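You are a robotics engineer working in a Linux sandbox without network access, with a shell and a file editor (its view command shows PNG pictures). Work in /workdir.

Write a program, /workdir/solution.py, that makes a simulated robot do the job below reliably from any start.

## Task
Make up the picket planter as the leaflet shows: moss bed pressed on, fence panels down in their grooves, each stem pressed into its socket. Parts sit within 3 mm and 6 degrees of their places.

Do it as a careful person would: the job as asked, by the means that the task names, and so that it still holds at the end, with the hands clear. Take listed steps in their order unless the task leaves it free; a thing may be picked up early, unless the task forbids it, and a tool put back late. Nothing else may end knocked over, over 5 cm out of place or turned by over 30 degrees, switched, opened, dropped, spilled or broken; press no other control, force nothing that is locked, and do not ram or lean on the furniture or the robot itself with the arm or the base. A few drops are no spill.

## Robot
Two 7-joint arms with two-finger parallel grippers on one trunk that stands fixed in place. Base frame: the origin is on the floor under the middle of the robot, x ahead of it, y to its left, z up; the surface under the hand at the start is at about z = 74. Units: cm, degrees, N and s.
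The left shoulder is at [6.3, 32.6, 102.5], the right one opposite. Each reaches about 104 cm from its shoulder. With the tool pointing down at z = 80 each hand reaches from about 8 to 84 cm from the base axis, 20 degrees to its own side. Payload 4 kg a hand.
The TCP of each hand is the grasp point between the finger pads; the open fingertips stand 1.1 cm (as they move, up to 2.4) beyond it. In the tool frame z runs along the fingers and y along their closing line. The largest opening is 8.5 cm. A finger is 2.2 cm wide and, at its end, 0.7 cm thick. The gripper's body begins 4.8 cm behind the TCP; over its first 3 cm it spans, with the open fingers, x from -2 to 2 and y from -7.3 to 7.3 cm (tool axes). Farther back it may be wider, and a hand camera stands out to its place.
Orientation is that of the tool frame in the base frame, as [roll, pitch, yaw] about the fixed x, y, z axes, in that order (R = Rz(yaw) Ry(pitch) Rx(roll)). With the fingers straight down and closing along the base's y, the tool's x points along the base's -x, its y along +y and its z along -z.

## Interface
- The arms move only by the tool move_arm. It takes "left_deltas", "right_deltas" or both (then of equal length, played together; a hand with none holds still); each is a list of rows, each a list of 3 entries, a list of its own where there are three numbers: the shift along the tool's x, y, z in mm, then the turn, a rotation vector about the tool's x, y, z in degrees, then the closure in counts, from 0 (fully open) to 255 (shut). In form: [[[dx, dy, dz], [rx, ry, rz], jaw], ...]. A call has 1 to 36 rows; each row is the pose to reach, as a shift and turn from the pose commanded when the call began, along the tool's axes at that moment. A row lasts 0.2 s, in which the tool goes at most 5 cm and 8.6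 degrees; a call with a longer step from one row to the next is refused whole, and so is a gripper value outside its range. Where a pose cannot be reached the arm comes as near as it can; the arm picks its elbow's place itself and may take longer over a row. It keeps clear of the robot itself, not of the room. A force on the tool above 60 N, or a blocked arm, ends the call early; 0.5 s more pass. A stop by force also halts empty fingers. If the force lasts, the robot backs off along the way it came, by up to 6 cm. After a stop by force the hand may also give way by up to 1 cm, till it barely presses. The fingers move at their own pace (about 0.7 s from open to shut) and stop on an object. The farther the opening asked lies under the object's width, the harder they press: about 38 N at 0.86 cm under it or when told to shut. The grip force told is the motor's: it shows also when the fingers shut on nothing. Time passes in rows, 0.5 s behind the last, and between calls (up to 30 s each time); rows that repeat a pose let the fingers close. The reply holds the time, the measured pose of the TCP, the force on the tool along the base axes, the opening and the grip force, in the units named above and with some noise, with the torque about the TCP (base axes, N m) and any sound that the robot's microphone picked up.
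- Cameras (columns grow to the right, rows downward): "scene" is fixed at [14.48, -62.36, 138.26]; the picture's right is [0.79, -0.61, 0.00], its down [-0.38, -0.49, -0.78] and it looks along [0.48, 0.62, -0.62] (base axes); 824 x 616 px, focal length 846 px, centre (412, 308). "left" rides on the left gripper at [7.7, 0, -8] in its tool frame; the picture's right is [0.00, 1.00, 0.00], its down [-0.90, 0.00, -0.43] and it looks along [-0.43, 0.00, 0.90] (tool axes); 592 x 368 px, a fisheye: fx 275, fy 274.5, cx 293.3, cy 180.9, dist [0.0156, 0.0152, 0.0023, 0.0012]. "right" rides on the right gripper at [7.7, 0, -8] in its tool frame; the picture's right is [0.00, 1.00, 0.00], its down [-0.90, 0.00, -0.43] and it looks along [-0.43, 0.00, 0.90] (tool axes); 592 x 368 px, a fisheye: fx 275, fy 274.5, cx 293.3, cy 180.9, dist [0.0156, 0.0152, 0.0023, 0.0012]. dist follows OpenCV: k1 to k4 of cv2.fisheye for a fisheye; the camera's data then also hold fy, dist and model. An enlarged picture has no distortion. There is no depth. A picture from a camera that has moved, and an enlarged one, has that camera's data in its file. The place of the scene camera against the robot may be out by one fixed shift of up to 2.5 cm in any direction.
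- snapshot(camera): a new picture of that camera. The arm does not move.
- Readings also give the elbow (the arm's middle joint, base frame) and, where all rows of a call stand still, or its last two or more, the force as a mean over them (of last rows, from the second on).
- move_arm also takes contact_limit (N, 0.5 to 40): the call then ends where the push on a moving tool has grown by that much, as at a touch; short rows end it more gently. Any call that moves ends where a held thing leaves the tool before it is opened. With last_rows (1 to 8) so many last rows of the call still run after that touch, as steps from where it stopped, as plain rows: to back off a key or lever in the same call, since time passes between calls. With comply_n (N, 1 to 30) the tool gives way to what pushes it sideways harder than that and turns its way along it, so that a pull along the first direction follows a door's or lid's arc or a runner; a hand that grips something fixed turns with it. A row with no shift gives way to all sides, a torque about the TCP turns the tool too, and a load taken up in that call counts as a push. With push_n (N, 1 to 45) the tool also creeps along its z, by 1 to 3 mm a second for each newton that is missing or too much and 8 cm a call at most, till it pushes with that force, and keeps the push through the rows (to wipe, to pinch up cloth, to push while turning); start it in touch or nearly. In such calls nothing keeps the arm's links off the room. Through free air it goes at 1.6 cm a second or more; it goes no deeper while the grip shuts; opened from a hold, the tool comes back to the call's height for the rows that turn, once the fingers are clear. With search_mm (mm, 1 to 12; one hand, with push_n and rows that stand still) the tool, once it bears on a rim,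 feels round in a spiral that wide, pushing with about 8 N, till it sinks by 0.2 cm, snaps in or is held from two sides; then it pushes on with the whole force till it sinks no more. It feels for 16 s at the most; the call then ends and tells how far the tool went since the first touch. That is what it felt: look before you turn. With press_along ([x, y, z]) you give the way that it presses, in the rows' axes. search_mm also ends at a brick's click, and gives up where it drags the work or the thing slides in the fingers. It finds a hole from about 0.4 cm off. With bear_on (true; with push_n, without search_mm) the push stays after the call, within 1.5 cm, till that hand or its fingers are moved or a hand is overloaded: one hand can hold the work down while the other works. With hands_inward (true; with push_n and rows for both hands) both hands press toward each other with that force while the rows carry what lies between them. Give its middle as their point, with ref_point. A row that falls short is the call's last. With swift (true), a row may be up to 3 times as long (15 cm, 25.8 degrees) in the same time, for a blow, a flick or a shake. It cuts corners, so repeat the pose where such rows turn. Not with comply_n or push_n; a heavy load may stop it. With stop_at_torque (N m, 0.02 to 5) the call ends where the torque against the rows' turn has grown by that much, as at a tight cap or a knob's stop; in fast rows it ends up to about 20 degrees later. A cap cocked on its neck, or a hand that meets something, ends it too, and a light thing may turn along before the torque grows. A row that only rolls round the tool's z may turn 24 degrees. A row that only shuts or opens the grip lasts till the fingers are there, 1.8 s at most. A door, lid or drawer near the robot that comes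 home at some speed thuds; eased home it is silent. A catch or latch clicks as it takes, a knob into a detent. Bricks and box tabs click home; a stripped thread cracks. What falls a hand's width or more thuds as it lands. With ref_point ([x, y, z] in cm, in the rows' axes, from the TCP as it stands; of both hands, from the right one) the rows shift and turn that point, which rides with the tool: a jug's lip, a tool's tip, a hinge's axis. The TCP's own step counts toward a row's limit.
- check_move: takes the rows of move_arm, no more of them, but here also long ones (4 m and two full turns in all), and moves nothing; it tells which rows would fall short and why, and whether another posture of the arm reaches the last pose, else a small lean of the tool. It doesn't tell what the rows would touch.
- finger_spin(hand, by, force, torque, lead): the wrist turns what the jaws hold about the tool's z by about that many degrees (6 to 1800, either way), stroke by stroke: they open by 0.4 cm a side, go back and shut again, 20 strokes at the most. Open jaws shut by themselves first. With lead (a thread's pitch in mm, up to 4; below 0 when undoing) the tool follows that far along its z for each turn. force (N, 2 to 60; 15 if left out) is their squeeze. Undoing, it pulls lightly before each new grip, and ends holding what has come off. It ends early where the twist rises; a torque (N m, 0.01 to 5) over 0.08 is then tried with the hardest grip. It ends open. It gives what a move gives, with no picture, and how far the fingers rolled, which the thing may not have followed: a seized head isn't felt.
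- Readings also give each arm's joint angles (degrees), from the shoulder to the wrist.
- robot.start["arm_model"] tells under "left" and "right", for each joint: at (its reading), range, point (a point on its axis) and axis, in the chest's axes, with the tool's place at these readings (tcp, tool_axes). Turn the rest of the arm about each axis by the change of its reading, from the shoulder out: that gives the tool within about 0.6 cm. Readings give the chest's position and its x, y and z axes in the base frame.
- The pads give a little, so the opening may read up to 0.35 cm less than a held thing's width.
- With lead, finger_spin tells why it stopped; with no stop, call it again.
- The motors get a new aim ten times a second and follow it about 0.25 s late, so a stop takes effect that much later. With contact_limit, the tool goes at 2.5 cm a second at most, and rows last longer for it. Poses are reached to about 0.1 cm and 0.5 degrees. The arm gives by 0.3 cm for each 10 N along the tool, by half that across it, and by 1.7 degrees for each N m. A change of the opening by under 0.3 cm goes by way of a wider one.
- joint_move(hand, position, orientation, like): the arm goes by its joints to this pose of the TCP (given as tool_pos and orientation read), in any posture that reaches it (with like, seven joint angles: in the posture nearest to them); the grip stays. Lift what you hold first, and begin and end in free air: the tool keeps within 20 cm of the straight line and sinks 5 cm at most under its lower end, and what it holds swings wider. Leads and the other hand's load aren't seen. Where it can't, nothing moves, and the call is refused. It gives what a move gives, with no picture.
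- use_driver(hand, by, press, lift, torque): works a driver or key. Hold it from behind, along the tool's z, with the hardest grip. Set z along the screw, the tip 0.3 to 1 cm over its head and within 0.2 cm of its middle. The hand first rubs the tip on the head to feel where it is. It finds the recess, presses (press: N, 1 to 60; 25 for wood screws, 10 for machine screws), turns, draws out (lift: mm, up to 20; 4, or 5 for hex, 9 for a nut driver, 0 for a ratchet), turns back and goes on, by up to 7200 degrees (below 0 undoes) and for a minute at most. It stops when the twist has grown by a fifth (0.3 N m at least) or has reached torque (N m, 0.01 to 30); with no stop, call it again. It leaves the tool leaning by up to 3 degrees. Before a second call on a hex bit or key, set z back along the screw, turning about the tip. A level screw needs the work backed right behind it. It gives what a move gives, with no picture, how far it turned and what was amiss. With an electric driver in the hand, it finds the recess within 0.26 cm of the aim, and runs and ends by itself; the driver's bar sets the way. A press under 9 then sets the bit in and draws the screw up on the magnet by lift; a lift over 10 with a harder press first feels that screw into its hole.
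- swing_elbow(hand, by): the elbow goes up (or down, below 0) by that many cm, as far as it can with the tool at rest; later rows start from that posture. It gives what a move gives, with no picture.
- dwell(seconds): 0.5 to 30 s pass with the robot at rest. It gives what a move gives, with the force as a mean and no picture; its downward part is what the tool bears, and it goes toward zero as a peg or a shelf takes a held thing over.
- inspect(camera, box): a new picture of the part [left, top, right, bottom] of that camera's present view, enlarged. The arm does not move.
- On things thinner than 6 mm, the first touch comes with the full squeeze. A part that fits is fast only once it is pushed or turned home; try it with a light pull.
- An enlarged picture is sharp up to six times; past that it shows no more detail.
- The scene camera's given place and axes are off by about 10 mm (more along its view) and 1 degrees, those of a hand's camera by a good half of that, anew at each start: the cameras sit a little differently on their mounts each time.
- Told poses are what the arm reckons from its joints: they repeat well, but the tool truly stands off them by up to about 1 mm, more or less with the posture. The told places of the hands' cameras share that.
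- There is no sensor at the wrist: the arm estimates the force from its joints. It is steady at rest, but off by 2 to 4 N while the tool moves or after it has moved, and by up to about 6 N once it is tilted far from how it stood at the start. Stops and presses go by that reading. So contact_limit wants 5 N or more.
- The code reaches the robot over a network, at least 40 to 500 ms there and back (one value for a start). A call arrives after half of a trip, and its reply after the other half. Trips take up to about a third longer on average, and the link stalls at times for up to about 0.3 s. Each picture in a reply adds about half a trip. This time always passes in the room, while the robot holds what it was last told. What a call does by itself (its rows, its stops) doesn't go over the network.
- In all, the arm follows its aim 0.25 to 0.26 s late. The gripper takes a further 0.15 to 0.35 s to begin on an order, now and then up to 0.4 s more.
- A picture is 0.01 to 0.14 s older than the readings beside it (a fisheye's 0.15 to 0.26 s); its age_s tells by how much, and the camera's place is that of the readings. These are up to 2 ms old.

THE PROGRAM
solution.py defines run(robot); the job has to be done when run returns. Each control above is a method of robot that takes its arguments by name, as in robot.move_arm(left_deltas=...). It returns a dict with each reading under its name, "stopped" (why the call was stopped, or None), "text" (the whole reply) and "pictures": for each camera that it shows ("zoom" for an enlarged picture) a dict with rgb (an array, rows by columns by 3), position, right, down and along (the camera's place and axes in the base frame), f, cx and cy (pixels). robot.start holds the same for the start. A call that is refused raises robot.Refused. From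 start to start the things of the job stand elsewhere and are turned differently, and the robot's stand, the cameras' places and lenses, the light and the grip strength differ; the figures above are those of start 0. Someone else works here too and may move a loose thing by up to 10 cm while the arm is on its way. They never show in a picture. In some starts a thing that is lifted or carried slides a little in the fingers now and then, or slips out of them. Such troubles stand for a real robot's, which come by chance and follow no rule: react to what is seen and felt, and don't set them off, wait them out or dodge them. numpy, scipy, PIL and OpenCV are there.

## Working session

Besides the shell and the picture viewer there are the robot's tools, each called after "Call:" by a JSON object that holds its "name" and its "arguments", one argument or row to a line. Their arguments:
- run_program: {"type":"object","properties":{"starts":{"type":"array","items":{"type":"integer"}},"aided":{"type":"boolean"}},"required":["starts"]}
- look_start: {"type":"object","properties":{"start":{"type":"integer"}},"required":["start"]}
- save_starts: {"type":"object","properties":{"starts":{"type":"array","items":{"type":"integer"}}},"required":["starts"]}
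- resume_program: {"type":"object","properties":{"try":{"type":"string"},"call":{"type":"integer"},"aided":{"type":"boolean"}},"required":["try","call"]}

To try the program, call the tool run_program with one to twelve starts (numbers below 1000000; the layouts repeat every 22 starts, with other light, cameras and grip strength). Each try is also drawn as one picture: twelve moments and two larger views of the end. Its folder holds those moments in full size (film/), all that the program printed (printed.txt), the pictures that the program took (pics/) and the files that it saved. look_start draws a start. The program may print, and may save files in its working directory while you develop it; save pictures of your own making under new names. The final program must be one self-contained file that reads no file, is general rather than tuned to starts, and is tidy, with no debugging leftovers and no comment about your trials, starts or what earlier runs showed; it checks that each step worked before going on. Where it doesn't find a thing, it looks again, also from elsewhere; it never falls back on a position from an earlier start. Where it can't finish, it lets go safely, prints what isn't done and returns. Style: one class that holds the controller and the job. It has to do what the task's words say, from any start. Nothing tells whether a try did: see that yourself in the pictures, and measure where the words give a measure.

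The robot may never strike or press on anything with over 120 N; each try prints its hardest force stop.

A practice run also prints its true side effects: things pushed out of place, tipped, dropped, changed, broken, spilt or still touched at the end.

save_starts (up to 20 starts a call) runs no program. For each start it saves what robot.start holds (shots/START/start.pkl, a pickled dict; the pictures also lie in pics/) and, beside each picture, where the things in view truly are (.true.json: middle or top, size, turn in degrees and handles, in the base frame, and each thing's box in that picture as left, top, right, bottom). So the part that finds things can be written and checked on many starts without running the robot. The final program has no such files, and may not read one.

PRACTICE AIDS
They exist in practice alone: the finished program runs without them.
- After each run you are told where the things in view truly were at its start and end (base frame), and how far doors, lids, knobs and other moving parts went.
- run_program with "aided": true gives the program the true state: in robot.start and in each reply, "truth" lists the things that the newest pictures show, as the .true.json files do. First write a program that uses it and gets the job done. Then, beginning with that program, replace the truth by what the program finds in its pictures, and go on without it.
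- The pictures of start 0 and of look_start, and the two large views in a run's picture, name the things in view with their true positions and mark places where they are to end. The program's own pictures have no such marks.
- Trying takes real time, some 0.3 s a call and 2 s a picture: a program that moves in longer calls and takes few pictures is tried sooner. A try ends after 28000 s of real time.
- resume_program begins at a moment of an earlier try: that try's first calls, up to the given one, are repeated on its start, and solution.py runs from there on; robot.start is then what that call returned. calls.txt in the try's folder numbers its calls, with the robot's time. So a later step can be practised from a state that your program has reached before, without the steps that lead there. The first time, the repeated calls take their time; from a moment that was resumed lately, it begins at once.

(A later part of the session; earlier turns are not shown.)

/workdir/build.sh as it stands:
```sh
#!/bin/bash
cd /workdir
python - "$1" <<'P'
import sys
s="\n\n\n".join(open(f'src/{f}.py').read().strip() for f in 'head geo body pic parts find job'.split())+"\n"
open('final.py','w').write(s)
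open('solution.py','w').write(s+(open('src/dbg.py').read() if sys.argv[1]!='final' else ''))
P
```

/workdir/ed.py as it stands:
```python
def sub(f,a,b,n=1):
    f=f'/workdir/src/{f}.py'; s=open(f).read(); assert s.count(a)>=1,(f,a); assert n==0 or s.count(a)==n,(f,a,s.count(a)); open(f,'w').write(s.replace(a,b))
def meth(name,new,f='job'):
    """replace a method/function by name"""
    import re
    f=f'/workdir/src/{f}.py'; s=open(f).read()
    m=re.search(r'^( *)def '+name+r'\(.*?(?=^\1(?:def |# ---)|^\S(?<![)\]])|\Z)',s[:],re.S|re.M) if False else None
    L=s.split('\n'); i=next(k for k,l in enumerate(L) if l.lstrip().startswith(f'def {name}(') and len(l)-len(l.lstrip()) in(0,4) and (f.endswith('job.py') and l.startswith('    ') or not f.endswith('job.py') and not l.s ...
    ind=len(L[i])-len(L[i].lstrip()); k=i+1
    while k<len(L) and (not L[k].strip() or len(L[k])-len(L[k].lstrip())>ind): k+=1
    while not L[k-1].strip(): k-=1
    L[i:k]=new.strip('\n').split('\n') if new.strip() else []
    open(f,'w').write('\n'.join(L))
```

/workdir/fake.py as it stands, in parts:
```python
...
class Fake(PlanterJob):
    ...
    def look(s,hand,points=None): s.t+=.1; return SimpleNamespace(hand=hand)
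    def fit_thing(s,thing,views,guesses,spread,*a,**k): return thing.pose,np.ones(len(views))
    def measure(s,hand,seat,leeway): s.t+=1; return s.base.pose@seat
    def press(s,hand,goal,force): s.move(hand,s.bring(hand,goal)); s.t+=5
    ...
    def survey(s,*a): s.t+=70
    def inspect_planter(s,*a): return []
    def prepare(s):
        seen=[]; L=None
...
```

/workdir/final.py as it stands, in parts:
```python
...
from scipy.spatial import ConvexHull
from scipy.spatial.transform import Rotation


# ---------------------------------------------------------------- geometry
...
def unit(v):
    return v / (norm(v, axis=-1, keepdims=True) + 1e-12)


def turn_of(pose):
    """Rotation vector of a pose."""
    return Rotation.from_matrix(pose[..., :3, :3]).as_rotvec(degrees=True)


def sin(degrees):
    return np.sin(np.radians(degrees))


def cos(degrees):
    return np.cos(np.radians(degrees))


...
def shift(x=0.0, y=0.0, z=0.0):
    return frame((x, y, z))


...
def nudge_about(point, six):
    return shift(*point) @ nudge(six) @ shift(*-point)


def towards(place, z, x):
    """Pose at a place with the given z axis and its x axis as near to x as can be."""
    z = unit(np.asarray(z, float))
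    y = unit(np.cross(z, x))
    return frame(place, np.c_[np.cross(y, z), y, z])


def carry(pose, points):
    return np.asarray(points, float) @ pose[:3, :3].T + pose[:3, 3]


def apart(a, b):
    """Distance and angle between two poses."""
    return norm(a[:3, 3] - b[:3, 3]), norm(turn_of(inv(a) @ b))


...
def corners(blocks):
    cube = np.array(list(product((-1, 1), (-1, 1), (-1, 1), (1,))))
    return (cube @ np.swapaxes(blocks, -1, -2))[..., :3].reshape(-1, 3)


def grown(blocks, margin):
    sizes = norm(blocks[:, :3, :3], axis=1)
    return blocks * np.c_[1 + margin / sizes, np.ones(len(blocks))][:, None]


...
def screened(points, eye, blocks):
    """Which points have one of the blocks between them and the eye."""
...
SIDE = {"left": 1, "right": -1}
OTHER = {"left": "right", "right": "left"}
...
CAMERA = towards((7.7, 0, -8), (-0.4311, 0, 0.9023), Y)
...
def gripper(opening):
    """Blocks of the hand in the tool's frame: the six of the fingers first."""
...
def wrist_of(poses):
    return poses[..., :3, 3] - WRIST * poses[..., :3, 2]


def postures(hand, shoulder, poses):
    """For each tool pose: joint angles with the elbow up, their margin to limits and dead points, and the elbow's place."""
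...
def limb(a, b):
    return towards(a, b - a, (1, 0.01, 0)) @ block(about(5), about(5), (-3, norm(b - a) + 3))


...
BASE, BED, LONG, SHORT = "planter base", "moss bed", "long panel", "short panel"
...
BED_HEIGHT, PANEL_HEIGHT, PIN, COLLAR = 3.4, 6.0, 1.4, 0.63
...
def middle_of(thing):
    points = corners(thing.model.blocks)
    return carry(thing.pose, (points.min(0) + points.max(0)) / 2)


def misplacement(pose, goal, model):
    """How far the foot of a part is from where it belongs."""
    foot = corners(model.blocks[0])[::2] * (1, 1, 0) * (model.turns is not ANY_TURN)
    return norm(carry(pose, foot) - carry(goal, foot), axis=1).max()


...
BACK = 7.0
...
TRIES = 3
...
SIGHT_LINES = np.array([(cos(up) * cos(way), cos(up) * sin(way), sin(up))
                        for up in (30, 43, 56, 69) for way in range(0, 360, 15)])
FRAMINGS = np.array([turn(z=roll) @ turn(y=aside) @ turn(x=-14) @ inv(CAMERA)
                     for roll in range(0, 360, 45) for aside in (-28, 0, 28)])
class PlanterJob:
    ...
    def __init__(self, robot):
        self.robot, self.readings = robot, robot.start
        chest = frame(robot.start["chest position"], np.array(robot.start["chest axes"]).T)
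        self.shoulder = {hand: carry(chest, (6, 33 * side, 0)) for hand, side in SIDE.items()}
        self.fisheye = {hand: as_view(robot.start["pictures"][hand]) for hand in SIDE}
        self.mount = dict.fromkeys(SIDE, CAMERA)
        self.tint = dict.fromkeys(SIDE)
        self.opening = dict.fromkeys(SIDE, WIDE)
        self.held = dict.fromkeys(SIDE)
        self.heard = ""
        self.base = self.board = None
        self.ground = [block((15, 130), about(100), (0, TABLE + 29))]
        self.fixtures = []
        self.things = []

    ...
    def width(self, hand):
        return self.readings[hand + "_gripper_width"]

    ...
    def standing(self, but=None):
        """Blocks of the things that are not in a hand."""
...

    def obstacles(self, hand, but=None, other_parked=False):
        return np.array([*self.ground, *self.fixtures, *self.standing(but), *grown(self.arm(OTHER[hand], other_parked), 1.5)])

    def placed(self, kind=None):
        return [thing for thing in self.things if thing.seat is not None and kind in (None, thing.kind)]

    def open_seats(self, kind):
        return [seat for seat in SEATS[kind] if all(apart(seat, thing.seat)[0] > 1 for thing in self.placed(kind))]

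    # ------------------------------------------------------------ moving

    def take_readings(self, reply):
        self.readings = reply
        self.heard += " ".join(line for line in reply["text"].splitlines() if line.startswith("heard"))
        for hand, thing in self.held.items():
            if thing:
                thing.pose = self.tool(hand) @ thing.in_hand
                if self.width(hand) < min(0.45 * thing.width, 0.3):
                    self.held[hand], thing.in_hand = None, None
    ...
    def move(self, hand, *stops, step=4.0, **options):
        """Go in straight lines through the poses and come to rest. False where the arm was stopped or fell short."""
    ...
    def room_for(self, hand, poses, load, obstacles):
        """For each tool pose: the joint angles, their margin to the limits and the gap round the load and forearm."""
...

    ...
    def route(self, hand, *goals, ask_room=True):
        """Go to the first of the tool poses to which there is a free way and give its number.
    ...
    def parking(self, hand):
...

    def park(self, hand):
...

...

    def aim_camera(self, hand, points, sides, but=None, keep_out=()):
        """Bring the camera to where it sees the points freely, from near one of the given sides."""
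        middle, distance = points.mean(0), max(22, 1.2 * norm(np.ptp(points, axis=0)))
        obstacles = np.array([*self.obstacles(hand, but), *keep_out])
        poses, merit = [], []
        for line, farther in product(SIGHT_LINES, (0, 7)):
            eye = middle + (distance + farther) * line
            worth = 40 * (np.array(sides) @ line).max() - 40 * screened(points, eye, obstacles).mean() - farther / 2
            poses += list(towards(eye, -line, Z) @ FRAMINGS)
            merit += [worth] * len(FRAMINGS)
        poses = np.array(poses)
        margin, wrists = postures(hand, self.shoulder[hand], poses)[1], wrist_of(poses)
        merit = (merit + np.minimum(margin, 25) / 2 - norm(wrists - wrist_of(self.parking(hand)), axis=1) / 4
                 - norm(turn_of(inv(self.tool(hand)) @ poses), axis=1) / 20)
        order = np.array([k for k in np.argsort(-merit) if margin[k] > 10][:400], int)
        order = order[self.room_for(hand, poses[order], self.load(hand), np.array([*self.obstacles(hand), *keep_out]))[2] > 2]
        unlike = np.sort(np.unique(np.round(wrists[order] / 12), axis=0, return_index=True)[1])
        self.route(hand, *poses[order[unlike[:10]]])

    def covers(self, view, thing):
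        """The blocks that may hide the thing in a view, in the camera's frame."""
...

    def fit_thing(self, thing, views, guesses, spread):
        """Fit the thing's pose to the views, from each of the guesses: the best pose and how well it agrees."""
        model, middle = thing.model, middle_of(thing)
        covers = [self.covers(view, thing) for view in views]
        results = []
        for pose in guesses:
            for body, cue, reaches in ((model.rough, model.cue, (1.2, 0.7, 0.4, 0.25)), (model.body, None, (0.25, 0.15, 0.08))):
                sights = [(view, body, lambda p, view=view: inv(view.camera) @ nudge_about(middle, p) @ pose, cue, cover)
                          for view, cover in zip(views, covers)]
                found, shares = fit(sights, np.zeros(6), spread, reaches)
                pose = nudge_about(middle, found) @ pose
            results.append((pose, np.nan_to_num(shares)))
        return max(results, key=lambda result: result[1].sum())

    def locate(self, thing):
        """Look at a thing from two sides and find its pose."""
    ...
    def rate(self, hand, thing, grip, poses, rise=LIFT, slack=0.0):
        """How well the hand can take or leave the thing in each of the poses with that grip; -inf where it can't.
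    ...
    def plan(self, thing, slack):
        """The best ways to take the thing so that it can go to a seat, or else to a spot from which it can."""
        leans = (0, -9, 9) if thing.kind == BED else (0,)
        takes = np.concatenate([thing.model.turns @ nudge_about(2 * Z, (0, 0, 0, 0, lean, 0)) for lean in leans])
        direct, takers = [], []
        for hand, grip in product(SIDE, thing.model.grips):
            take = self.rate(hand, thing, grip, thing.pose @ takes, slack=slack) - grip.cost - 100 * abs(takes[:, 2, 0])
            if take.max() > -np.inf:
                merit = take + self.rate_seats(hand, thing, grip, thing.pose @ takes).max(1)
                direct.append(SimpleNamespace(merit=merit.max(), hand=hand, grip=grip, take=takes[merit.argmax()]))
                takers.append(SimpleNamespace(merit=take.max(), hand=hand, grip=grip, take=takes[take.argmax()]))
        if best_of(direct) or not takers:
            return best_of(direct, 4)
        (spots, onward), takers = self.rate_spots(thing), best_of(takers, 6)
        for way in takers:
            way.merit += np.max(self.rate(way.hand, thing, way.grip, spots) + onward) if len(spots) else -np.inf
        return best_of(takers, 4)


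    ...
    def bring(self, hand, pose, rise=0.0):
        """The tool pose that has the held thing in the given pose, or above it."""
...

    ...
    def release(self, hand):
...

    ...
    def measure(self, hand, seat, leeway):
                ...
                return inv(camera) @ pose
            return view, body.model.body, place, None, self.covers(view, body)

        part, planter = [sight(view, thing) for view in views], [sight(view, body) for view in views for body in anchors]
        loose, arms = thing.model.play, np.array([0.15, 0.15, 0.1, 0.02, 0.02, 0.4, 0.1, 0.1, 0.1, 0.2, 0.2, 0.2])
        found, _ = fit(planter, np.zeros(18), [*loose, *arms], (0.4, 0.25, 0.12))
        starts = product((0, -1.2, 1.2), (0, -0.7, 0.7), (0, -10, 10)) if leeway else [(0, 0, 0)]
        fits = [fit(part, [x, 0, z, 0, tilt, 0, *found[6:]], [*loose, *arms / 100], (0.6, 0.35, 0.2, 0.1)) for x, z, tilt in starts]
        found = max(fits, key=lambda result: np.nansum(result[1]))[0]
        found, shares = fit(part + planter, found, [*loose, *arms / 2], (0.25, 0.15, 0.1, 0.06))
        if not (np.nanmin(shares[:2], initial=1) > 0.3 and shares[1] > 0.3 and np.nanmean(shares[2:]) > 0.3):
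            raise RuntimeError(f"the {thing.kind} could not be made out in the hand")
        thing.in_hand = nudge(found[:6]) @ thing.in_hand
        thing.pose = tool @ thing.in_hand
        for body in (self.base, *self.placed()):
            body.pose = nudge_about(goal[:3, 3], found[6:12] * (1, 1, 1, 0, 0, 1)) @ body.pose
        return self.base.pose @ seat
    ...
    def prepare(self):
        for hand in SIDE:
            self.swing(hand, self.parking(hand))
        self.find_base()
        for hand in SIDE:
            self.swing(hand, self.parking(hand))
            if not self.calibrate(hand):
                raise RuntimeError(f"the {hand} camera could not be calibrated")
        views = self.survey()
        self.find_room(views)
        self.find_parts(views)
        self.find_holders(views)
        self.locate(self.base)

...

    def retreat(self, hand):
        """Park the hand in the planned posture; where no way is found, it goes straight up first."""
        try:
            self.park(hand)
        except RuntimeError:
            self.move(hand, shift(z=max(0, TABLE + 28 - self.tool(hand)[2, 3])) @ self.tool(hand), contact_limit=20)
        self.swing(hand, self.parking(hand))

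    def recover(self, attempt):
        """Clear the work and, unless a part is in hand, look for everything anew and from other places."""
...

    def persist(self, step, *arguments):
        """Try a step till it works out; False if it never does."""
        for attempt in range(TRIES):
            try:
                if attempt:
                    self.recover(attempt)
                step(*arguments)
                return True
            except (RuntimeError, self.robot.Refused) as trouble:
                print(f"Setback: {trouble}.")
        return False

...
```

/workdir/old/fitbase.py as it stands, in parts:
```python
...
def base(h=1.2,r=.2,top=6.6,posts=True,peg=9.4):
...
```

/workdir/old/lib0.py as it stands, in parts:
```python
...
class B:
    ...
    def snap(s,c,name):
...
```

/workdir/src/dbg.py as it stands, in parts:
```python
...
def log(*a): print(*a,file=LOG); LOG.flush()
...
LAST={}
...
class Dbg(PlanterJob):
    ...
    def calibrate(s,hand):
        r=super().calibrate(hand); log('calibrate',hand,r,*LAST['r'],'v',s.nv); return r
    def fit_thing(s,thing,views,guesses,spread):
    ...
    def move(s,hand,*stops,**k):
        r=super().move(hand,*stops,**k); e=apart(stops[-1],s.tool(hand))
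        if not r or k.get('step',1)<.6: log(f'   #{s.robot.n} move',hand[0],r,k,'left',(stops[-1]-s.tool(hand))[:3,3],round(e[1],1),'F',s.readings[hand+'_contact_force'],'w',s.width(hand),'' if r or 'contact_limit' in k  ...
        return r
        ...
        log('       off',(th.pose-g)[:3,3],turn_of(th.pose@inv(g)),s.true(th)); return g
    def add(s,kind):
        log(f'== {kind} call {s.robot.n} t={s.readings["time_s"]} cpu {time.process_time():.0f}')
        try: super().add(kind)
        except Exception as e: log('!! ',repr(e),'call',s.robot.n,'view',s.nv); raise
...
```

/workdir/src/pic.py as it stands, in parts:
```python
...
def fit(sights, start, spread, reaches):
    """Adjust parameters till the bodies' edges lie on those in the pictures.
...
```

```bash
cd /workdir && cat > e3.py <<'E'
from ed import *
sub('job','''        self.heard = ""
        self.base = self.board = None''','''        self.heard = ""
        self.setbacks, self.chance = 0, np.random.default_rng(0)
        self.base = self.board = None''')
sub('job','''    # ------------------------------------------------------------ moving
''','''    def whim(self, count=None):
        """Chance amounts to add to merits, so that a step that failed is tried in another way."""
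        return 4 * min(self.setbacks, 3) * self.chance.standard_normal(count)

    # ------------------------------------------------------------ moving
''')
meth('aim_camera','''
    def aim_camera(self, hand, points, sides, but=None, keep_out=()):
        """Bring the camera to where it sees the points freely, from near one of the given sides."""
        middle, distance = points.mean(0), max(22, 1.2 * norm(np.ptp(points, axis=0)))
        screens = np.array([*self.fixtures, *self.standing(but), *self.arm(OTHER[hand], empty=True)])
        poses, merit = [], []
        for line, farther in product(SIGHT_LINES, (0, 7)):
            eye = middle + (distance + farther) * line
            worth = 40 * (np.array(sides) @ line).max() - 50 * screened(points, eye, screens).mean() - farther / 2
            poses += list(towards(eye, -line, Z) @ FRAMINGS)
            merit += [worth + self.whim()] * len(FRAMINGS)
        poses = np.array(poses)
        margin, wrists = postures(hand, self.shoulder[hand], poses)[1], wrist_of(poses)
        merit = (merit + np.minimum(margin, 25) / 2 - norm(wrists - wrist_of(self.parking(hand)), axis=1) / 5
                 - norm(turn_of(inv(self.tool(hand)) @ poses), axis=1) / 25)
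        order = np.array([k for k in np.argsort(-merit) if margin[k] > 10][:500], int)
        order = order[self.room_for(hand, poses[order], self.load(hand), np.array([*self.obstacles(hand), *keep_out]))[2] > 2]
        unlike = np.sort(np.unique(np.round(wrists[order] / 12), axis=0, return_index=True)[1])
        self.route(hand, *poses[order[unlike[:10]]])
''')
meth('arm','''
    def arm(self, hand, parked=False, empty=False):
        """Blocks of a whole arm, as it stands or as it would when parked."""
        tool, elbow = self.tool(hand), np.array(self.readings[hand + "_elbow"])
        if parked:
            tool = self.parking(hand)
            elbow = postures(hand, self.shoulder[hand], tool[None])[2][0]
        load = gripper(self.width(hand)) if empty else self.load(hand)
        return np.array([*tool @ load, limb(elbow, wrist_of(tool)), limb(self.shoulder[hand], elbow)])
''')
meth('fit_thing','''
    def fit_thing(self, thing, views, guesses, spread):
        """Fit the thing's pose to the views, from each of the guesses: the best pose and how well it agrees."""
        model, middle = thing.model, middle_of(thing)
        covers = [self.covers(view, thing) for view in views]
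        results = []
        for pose, rough in product(guesses, ((0.4, 0.25), (1.2, 0.7, 0.4, 0.25))):
            for body, cue, reaches in ((model.rough, model.cue, rough), (model.body, None, (0.25, 0.15, 0.08))):
                sights = [(view, body, lambda p, view=view: inv(view.camera) @ nudge_about(middle, p) @ pose, cue, cover)
                          for view, cover in zip(views, covers)]
                found, shares = fit(sights, np.zeros(6), spread, reaches)
                pose = nudge_about(middle, found) @ pose
            results.append((pose, np.nan_to_num(shares)))
        return max(results, key=lambda result: result[1].mean() - 0.05 * apart(result[0], thing.pose)[0])
''')
sub('job','''        found = max(fits, key=lambda result: np.nansum(result[1]))[0]''','''        found = max(fits, key=lambda result: np.nansum(result[1]) - 0.03 * norm(result[0][:6] / loose))[0]''')
meth('seat','''
    def watch(self, hand, goal):
        """Bring the other hand to where it sees the held thing over its seat and is out of the way."""
        thing, tool = self.held[hand], self.bring(hand, goal)
        sides = [cos(35) * side * tool[:3, 1] + sin(35) * Z for side in (-1, 1)]
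        keep_out = grown(np.concatenate([tool @ shift(z=-back) @ gripper(thing.grip.opening) for back in (0, BACK)]), 1.5)
        points = thing.model.body.points
        points = points[points[:, 2] < PANEL_HEIGHT + 0.1]
        self.aim_camera(OTHER[hand], carry(thing.pose, points[::len(points) // 60]), sides, keep_out=keep_out[6:])

    def line_up(self, hand, seat):
        """Bring the held thing's foot just over its seat; gives the seat's pose."""
        thing, model = self.held[hand], self.held[hand].model
        for attempt in range(3):
            before, goal = thing.pose, self.measure(hand, seat, attempt == 0)
            miss = max(misplacement(thing.pose, shift(z=model.hover) @ goal, model), apart(before, thing.pose)[1] / 8)
            self.move(hand, self.bring(hand, goal, model.hover))
            if miss < 0.4:
                break
        for _ in range(5):
            self.move(hand, self.bring(hand, goal, model.entry), step=0.5, contact_limit=8)
            if misplacement(thing.pose, shift(z=thing.pose[2, 3] - goal[2, 3]) @ goal, model) < 0.07:
                break
        return goal

    def insert(self, hand, seat, goal):
        """Put the lined-up thing in. A panel is seen to run in both grooves; the other parts are heard to snap."""
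        thing, model = self.held[hand], self.held[hand].model
        self.heard = ""
        if not model.snaps:
            self.move(hand, self.bring(hand, goal, model.entry - 1.6), step=0.15, contact_limit=6)
            goal = self.measure(hand, seat, False)
            if misplacement(thing.pose, shift(z=model.entry - 1.6) @ goal, model) > 0.5:
                return False
        for force in (13, 22) if model.snaps else (6, 10):
            self.press(hand, goal, force)
            if "snap" in self.heard if model.snaps else thing.pose[2, 3] < goal[2, 3] + 0.2:
                return True
        return False

    def seat(self, hand, seats):
        """Put the held thing into one of the seats and let go of it."""
        thing, model = self.held[hand], self.held[hand].model
        seat = seats[self.route(hand, *(self.bring(hand, goal, model.hover) for goal in self.base.pose @ seats))]
        self.watch(hand, self.base.pose @ seat)
        for _ in range(2):
            goal = self.line_up(hand, seat)
            if self.insert(hand, seat, goal) or self.is_fast(hand, goal):
                thing.seat = seat
                self.release(hand)
                thing.pose = self.base.pose @ seat
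                return
        raise RuntimeError(f"the {thing.kind} did not go home")

    def is_fast(self, hand, goal):
        """Draw the held thing back up with a light pull; True where it is in its seat and holds against that."""
        thing = self.held[hand]
        above = shift(z=goal[2, 3] + thing.model.hover - thing.pose[2, 3]) @ self.tool(hand)
        if self.move(hand, above, step=0.2, contact_limit=7):
            return False
        if misplacement(thing.pose, goal, thing.model) < 0.5:
            return True
        self.move(hand, above, step=0.2, contact_limit=20)
        return False
''')
sub('job','''        for attempt in range(TRIES):
            try:
                if attempt:
                    self.recover(attempt)''','''        for self.setbacks in range(TRIES):
            try:
                if self.setbacks:
                    self.recover(self.setbacks)''')
sub('job','''            take = self.rate(hand, thing, grip, thing.pose @ takes, slack=slack) - grip.cost - 100 * abs(takes[:, 2, 0])''','''            take = self.rate(hand, thing, grip, thing.pose @ takes, slack=slack)
            take += self.whim() - grip.cost - 100 * abs(takes[:, 2, 0])''')
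sub('job','''        for hand in SIDE:
            self.retreat(hand)
        missing''','''        if going:
            self.persist(self.inspect_planter)
        for hand in SIDE:
            self.retreat(hand)
        missing''')
sub('job','''    def retreat(self, hand):''','''    def inspect_planter(self):
        for hand, side in SIDE.items():
            self.park(OTHER[hand])
            parts = [thing for thing in self.placed() if side * (thing.pose - self.base.pose)[1, 3] > -1]
            points = np.vstack([corners(thing.pose @ thing.model.blocks) for thing in parts if thing.kind != BED])
            views = []
            for way in (-1, 1):
                self.aim_camera(hand, points, [unit(np.array([way, 0.6 * side, 0.8]))])
                views.append(self.look(hand, points))
            for thing in parts:
                self.fit_thing(thing, views, [thing.pose], [0.3, 0.3, 0.3, 2, 2, 2])

    def retreat(self, hand):''')
sub('dbg',"log('calibrate',hand,r,*LAST['r'],'v',s.nv)","log('calibrate',hand,r,*LAST['r'],'v',s.nv,'cpu',time.process_time())")
sub('dbg',"if not r or k.get('step',1)<.6:","if not r or k.get('step',1)<.16:")
sub('dbg',"""    def add(s,kind):""","""    def aim_camera(s,hand,points,sides,*a,**k):
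        super().aim_camera(hand,points,sides,*a,**k); eye=(s.tool(hand)@CAMERA)[:3,3]; d=eye-points.mean(0)
        log('  aim',hand[0],unit(d),round(norm(d)),'side',round((np.array(sides)@unit(d)).max(),2),'hidden',round(screened(points,eye,np.array([*s.fixtures,*s.standing(a[0] if a else None),*s.arm(OTHER[hand],empty=True)])).mean(),2))
    def add(s,kind):""")
sub('head','''from scipy.spatial.transform import Rotation''','''from scipy.spatial.transform import Rotation

cv2.setNumThreads(1)''')
E
python e3.py
python - <<'E'
s=open('/workdir/fake.py').read()
s=s.replace("    def inspect_planter(s,*a): return []\n","""    def aim_camera(s,hand,points,sides,*a,**k):
        super().aim_camera(hand,points,sides,*a,**k); eye=(s.tool(hand)@CAMERA)[:3,3]; d=eye-points.mean(0)
        h=screened(points,eye,np.array([*s.fixtures,*s.standing(a[0] if a else None),*s.arm(OTHER[hand],empty=True)])).mean()
        if s.verbose: print('    aim',hand[0],unit(d),round(norm(d)),'side',round((np.array(sides)@unit(d)).max(),2),'hidden',round(h,2))
        if s.held[OTHER[hand]]: s.notes[-1]+=f"({(np.array(sides)@unit(d)).max()*10:.0f},{h*10:.0f})"
""")
open('/workdir/fake.py','w').write(s)
E
OMP_NUM_THREADS=1 python fake.py 12
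```

```text
135 moss bed [ 72.4 -12.7  75.2] right 73 [ 0. -0. -1.] w 5 cost 0.8000000000000007
    aim l [-0.87 -0.    0.5 ] 34 side 1.0 hidden 0.05
178 long panel [58.  30.5 75.2] left 71 [ 0. -0. -1.] w 0.32 cost 0.0
    aim r [-0.84  0.22  0.5 ] 22 side 0.97 hidden 0.05
226 long panel [58.  26.3 75.2] left 61 [ 0.26 -0.   -0.97] w 0.32 cost 7.5
    aim r [-0.75 -0.43  0.5 ] 22 side 0.9 hidden 0.11
275 long panel [58.  22.1 75.2] left 71 [ 0. -0. -1.] w 0.32 cost 0.0
    aim r [-0.84 -0.22  0.5 ] 22 side 0.97 hidden 0.05
337 long panel [58.  17.9 75.2] left 66 [ 0. -0. -1.] w 0.32 cost 0.0
    aim r [-0.61 -0.61  0.5 ] 22 side 0.79 hidden 0.1
386 short panel [58.  13.7 75.2] left 74 [ 0. -0. -1.] w 0.32 cost 0.0
    aim r [ 0.22 -0.84  0.5 ] 22 side 0.97 hidden 0.16
429 short panel [58.   9.5 75.2] right 67 [ 0. -0. -1.] w 0.32 cost 0.0
    aim l [0.   0.87 0.5 ] 22 side 1.0 hidden 0.16
475 yellow tulip [ 63.  -41.   75.4] right 74 [ 0. -0. -1.] w 2.52 cost 0.0
    aim l [0.   0.87 0.5 ] 22 side 1.0 hidden 0.0
516 yellow tulip [ 52.5 -47.5  75.4] right 74 [ 0. -0. -1.] w 2.52 cost 0.0
    aim l [-0.71  0.19  0.68] 22 side 0.97 hidden 0.0
    aim r [-0.25  0.25  0.93] 22 side 0.96 hidden 0.0
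    aim r [ 0.09 -0.35  0.93] 22 side 0.96 hidden 0.0
566 grass tuft [ 54.41 -28.27  75.7 ] right 108 [-0.1  -0.06 -0.99] w 2.6 cost 20.959999999999997
    aim r [-0.35 -0.09  0.93] 22 side 0.96 hidden 0.0
    aim r [ 0.48 -0.28  0.83] 22 side 0.96 hidden 0.0
609 grass tuft [ 69.   -11.    75.73] left 56 [ 0.   -0.73 -0.68] w 1.27 cost 3.5000000000000013
    aim r [ 0.61 -0.61  0.5 ] 22 side 0.79 hidden 0.03
    aim r [ 0.25 -0.25  0.93] 22 side 0.97 hidden 0.0
    aim r [-0.25  0.25  0.93] 22 side 0.97 hidden 0.0
664 grass tuft [ 45.35 -22.57  75.7 ] right 103 [ 0.07  0.1  -0.99] w 1.27 cost 18.142
    aim r [ 0.35 -0.09  0.93] 22 side 0.96 hidden 0.0
    aim r [-0.54  0.14  0.83] 29 side 0.99 hidden 0.0
704 grass tuft [ 73.   -25.    75.73] right 56 [-0.    0.73 -0.68] w 1.27 cost 3.5000000000000013
    aim l [-0.61  0.61  0.5 ] 22 side 0.79 hidden 0.03
750 red tulip [ 63.  -34.5  75.4] right 74 [ 0. -0. -1.] w 2.52 cost 0.0
    aim l [-0.28  0.48  0.83] 22 side 0.87 hidden 0.02
791 red tulip [ 52.5 -41.   75.4] right 74 [ 0. -0. -1.] w 2.52 cost 0.0
    aim l [0.   0.87 0.5 ] 22 side 1.0 hidden 0.0
    aim l [-0.63  0.37  0.68] 28 side 0.99 hidden 0.52
    aim l [0.48 0.28 0.83] 28 side 0.93 hidden 0.52
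    aim r [-0.63 -0.37  0.68] 28 side 0.99 hidden 0.52
    aim r [ 0.48 -0.28  0.83] 28 side 0.93 hidden 0.52
The planter is made up.
860.7500000000008 ['mR73(10,0)', 'lL71(10,0)', 'lL61(9,1)', 'lL71(10,0)', 'lL66(8,1)', 'sL74(10,2)', 'sR67(10,2)', 'yR74(10,0)', 'yR74(10,0)', 'gR108*', 'gL56(8,0)', 'gR103*', 'gR56(8,0)', 'rR74(9,0)', 'rR74(10,0)']
```

```bash
cd /workdir && OMP_NUM_THREADS=1 python fake.py; ./build.sh
```

```text
0 13 t=879 cpu=33 mR73(10,0) lL71(10,0) lL71(10,0) lL71(9,0) lL71(9,0) sL74(10,2) sL67(10,2) yR74(10,0) yR74(10,0) gR114* gR56(8,0) gL111* gL56(8,0) rR74(9,0) rR74(10,0)
1 13 t=784 cpu=23 mR73(10,0) lL71(10,0) lL71(10,0) lL71(9,0) lL71(9,0) sL74(10,2) sR67(10,2) yR74(10,0) yR74(10,0) gL57(8,0) gR40(8,0) rR74(9,0) rR74(10,0)
2 13 t=861 cpu=28 mR73(10,0) lL71(10,0) lL71(10,0) lL71(10,0) lL71(9,0) sL74(10,2) sL59(10,1) yR74(10,0) yR74(10,0) gR92* gR56(8,0) gR118* gL56(8,0) rR74(9,0) rR69(10,0)
3 13 t=865 cpu=27 mR71(10,0) lL71(10,0) lL61(9,1) lL71(10,0) lL66(8,1) sL74(10,2) sR67(10,2) yR74(10,0) yR74(10,0) gR108* gR56(8,0) gR108* gL56(8,0) rR74(9,0) rR74(10,0)
4 13 t=845 cpu=25 mR73(10,0) lL71(10,0) lL71(10,0) lL71(9,0) lL71(9,0) sL74(10,2) sR67(10,2) yR74(10,0) yR74(10,0) gR127* gR56(8,0) gR90* gL56(8,0) rR74(9,0) rR74(10,0)
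5 13 t=848 cpu=29 mL72(10,0) lL71(10,0) lL61(10,1) lL71(9,0) lL71(9,0) sL74(10,2) sR67(10,2) yR74(10,0) yR74(10,0) gR120* gL56(8,0) gR126* gR59(8,0) rR74(9,0) rR74(10,0)
6 13 t=820 cpu=25 mL72(9,1) lL71(9,0) lL71(9,0) lL71(10,0) lL71(10,0) sL74(10,2) sL67(10,2) yR74(10,0) yR72(10,0) gR113* gR56(9,2) gR119* gL56(8,0) rR74(9,0) rR69(10,0)
7 13 t=851 cpu=28 mL72(9,1) lL71(9,0) lL71(9,0) lL71(10,0) lL71(10,0) sL74(10,2) sR67(10,2) yR74(10,0) yR74(10,0) gR117* gR58(9,2) gL97* gL56(8,0) rR74(10,0) rR71(10,0)
8 13 t=840 cpu=27 mL73(9,2) lL71(9,0) lL71(9,0) lL71(10,0) lL71(10,0) sL74(10,2) sL67(10,2) yR74(10,0) yR72(10,0) gR103* gR56(9,2) gL100* gL56(8,0) rR74(9,0) rR69(10,0)
9 13 t=894 cpu=32 mL64(10,1) lL71(10,0) lL61(9,1) lL71(10,0) lL66(8,1) sL74(10,2) sR67(10,2) yR74(10,0) yR74(10,0) gR111* gL56(8,0) gL90* gR56(8,0) rR74(9,0) rR74(10,0)
10 13 t=840 cpu=27 mL73(10,0) lL71(9,0) lL71(9,0) lL71(10,0) lL71(9,0) sL74(10,2) sL67(10,2) yR74(10,0) yR74(10,0) gR128* gR59(9,2) gR107* gL56(8,0) rR74(9,0) rR74(10,0)
11 13 t=823 cpu=25 mL73(10,0) lL71(9,0) lL71(9,0) lL71(10,0) lL71(9,0) sL74(10,2) sL67(10,2) yR74(10,0) yR74(10,0) gR126* gR59(9,2) gR121* gL56(8,0) rR74(9,0) rR74(10,0)
12 13 t=861 cpu=29 mR73(10,0) lL71(10,0) lL61(9,1) lL71(10,0) lL66(8,1) sL74(10,2) sR67(10,2) yR74(10,0) yR74(10,0) gR108* gL56(8,0) gR103* gR56(8,0) rR74(9,0) rR74(10,0)
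13 13 t=861 cpu=44 mL73(9,1) lL71(9,0) lL71(9,0) lL71(10,0) lL71(10,0) sL74(10,2) sL67(10,2) yR74(10,0) yR72(10,0) gR91* [the right hand has no free way]* gR56(9,2) gR122* gL56(8,0) rR74(9,0) rR69(10,0)
14 13 t=861 cpu=32 mL65(10,1) lL71(10,0) lL50(10,0) lL71(10,0) lL65(10,0) sL74(10,2) sR59(10,1) yR74(10,0) yR74(10,0) gR104* gL55(8,0) gR98* gR56(8,0) rR74(9,0) rR69(10,0)
15 13 t=854 cpu=31 mL73(9,1) lL71(9,0) lL71(9,0) lL71(10,0) lL71(10,0) sL74(10,2) sR67(10,2) yR74(10,0) yR74(10,0) gR123* gR56(8,0) gL117* gL56(8,0) rR74(9,0) rR74(10,0)
16 13 t=824 cpu=28 mL73(9,1) lL71(9,0) lL71(9,0) lL71(10,0) lL71(10,0) sL74(10,2) sR67(10,2) yR74(10,0) yR74(10,0) gR46(9,2) gR130* gL56(8,0) rR74(10,0) rR71(10,0)
17 13 t=855 cpu=32 mL57(10,0) lL71(10,1) lL61(10,0) lL71(10,1) lL71(10,0) sL74(10,2) sL59(10,1) yR74(10,0) yR68(10,0) gR103* gL56(8,0) gR125* gR56(8,0) rR74(9,0) rR69(10,0)
18 13 t=849 cpu=29 mR73(10,0) lL71(10,0) lL61(9,1) lL71(10,0) lL66(8,1) sL74(10,2) sR67(10,2) yR74(10,0) yR74(10,0) gR125* gR59(8,0) gR122* gL56(8,0) rR74(9,0) rR74(10,0)
19 13 t=822 cpu=35 mL73(10,0) lL71(10,0) lL71(10,0) lL71(9,0) lL71(9,0) sL74(10,2) sL67(10,2) yR74(10,0) yR74(10,0) gR32(8,0) gR124* gL56(8,0) rR74(9,0) rR74(10,0)
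20 13 t=808 cpu=27 mR73(10,0) lL71(9,0) lL71(9,0) lL71(10,0) lL71(10,0) sL74(10,2) sR67(10,2) yR74(10,0) yR74(10,0) gR59(8,0) gR114* gL56(8,0) rR74(9,0) rR74(10,0)
21 13 t=819 cpu=25 mL73(10,0) lL71(10,0) lL71(10,0) lL71(9,0) lL71(9,0) sL74(10,2) sL67(10,2) yR74(10,0) yR74(10,0) gR113* gR56(8,0) gL43(9,0) rR74(9,0) rR74(10,0)
```

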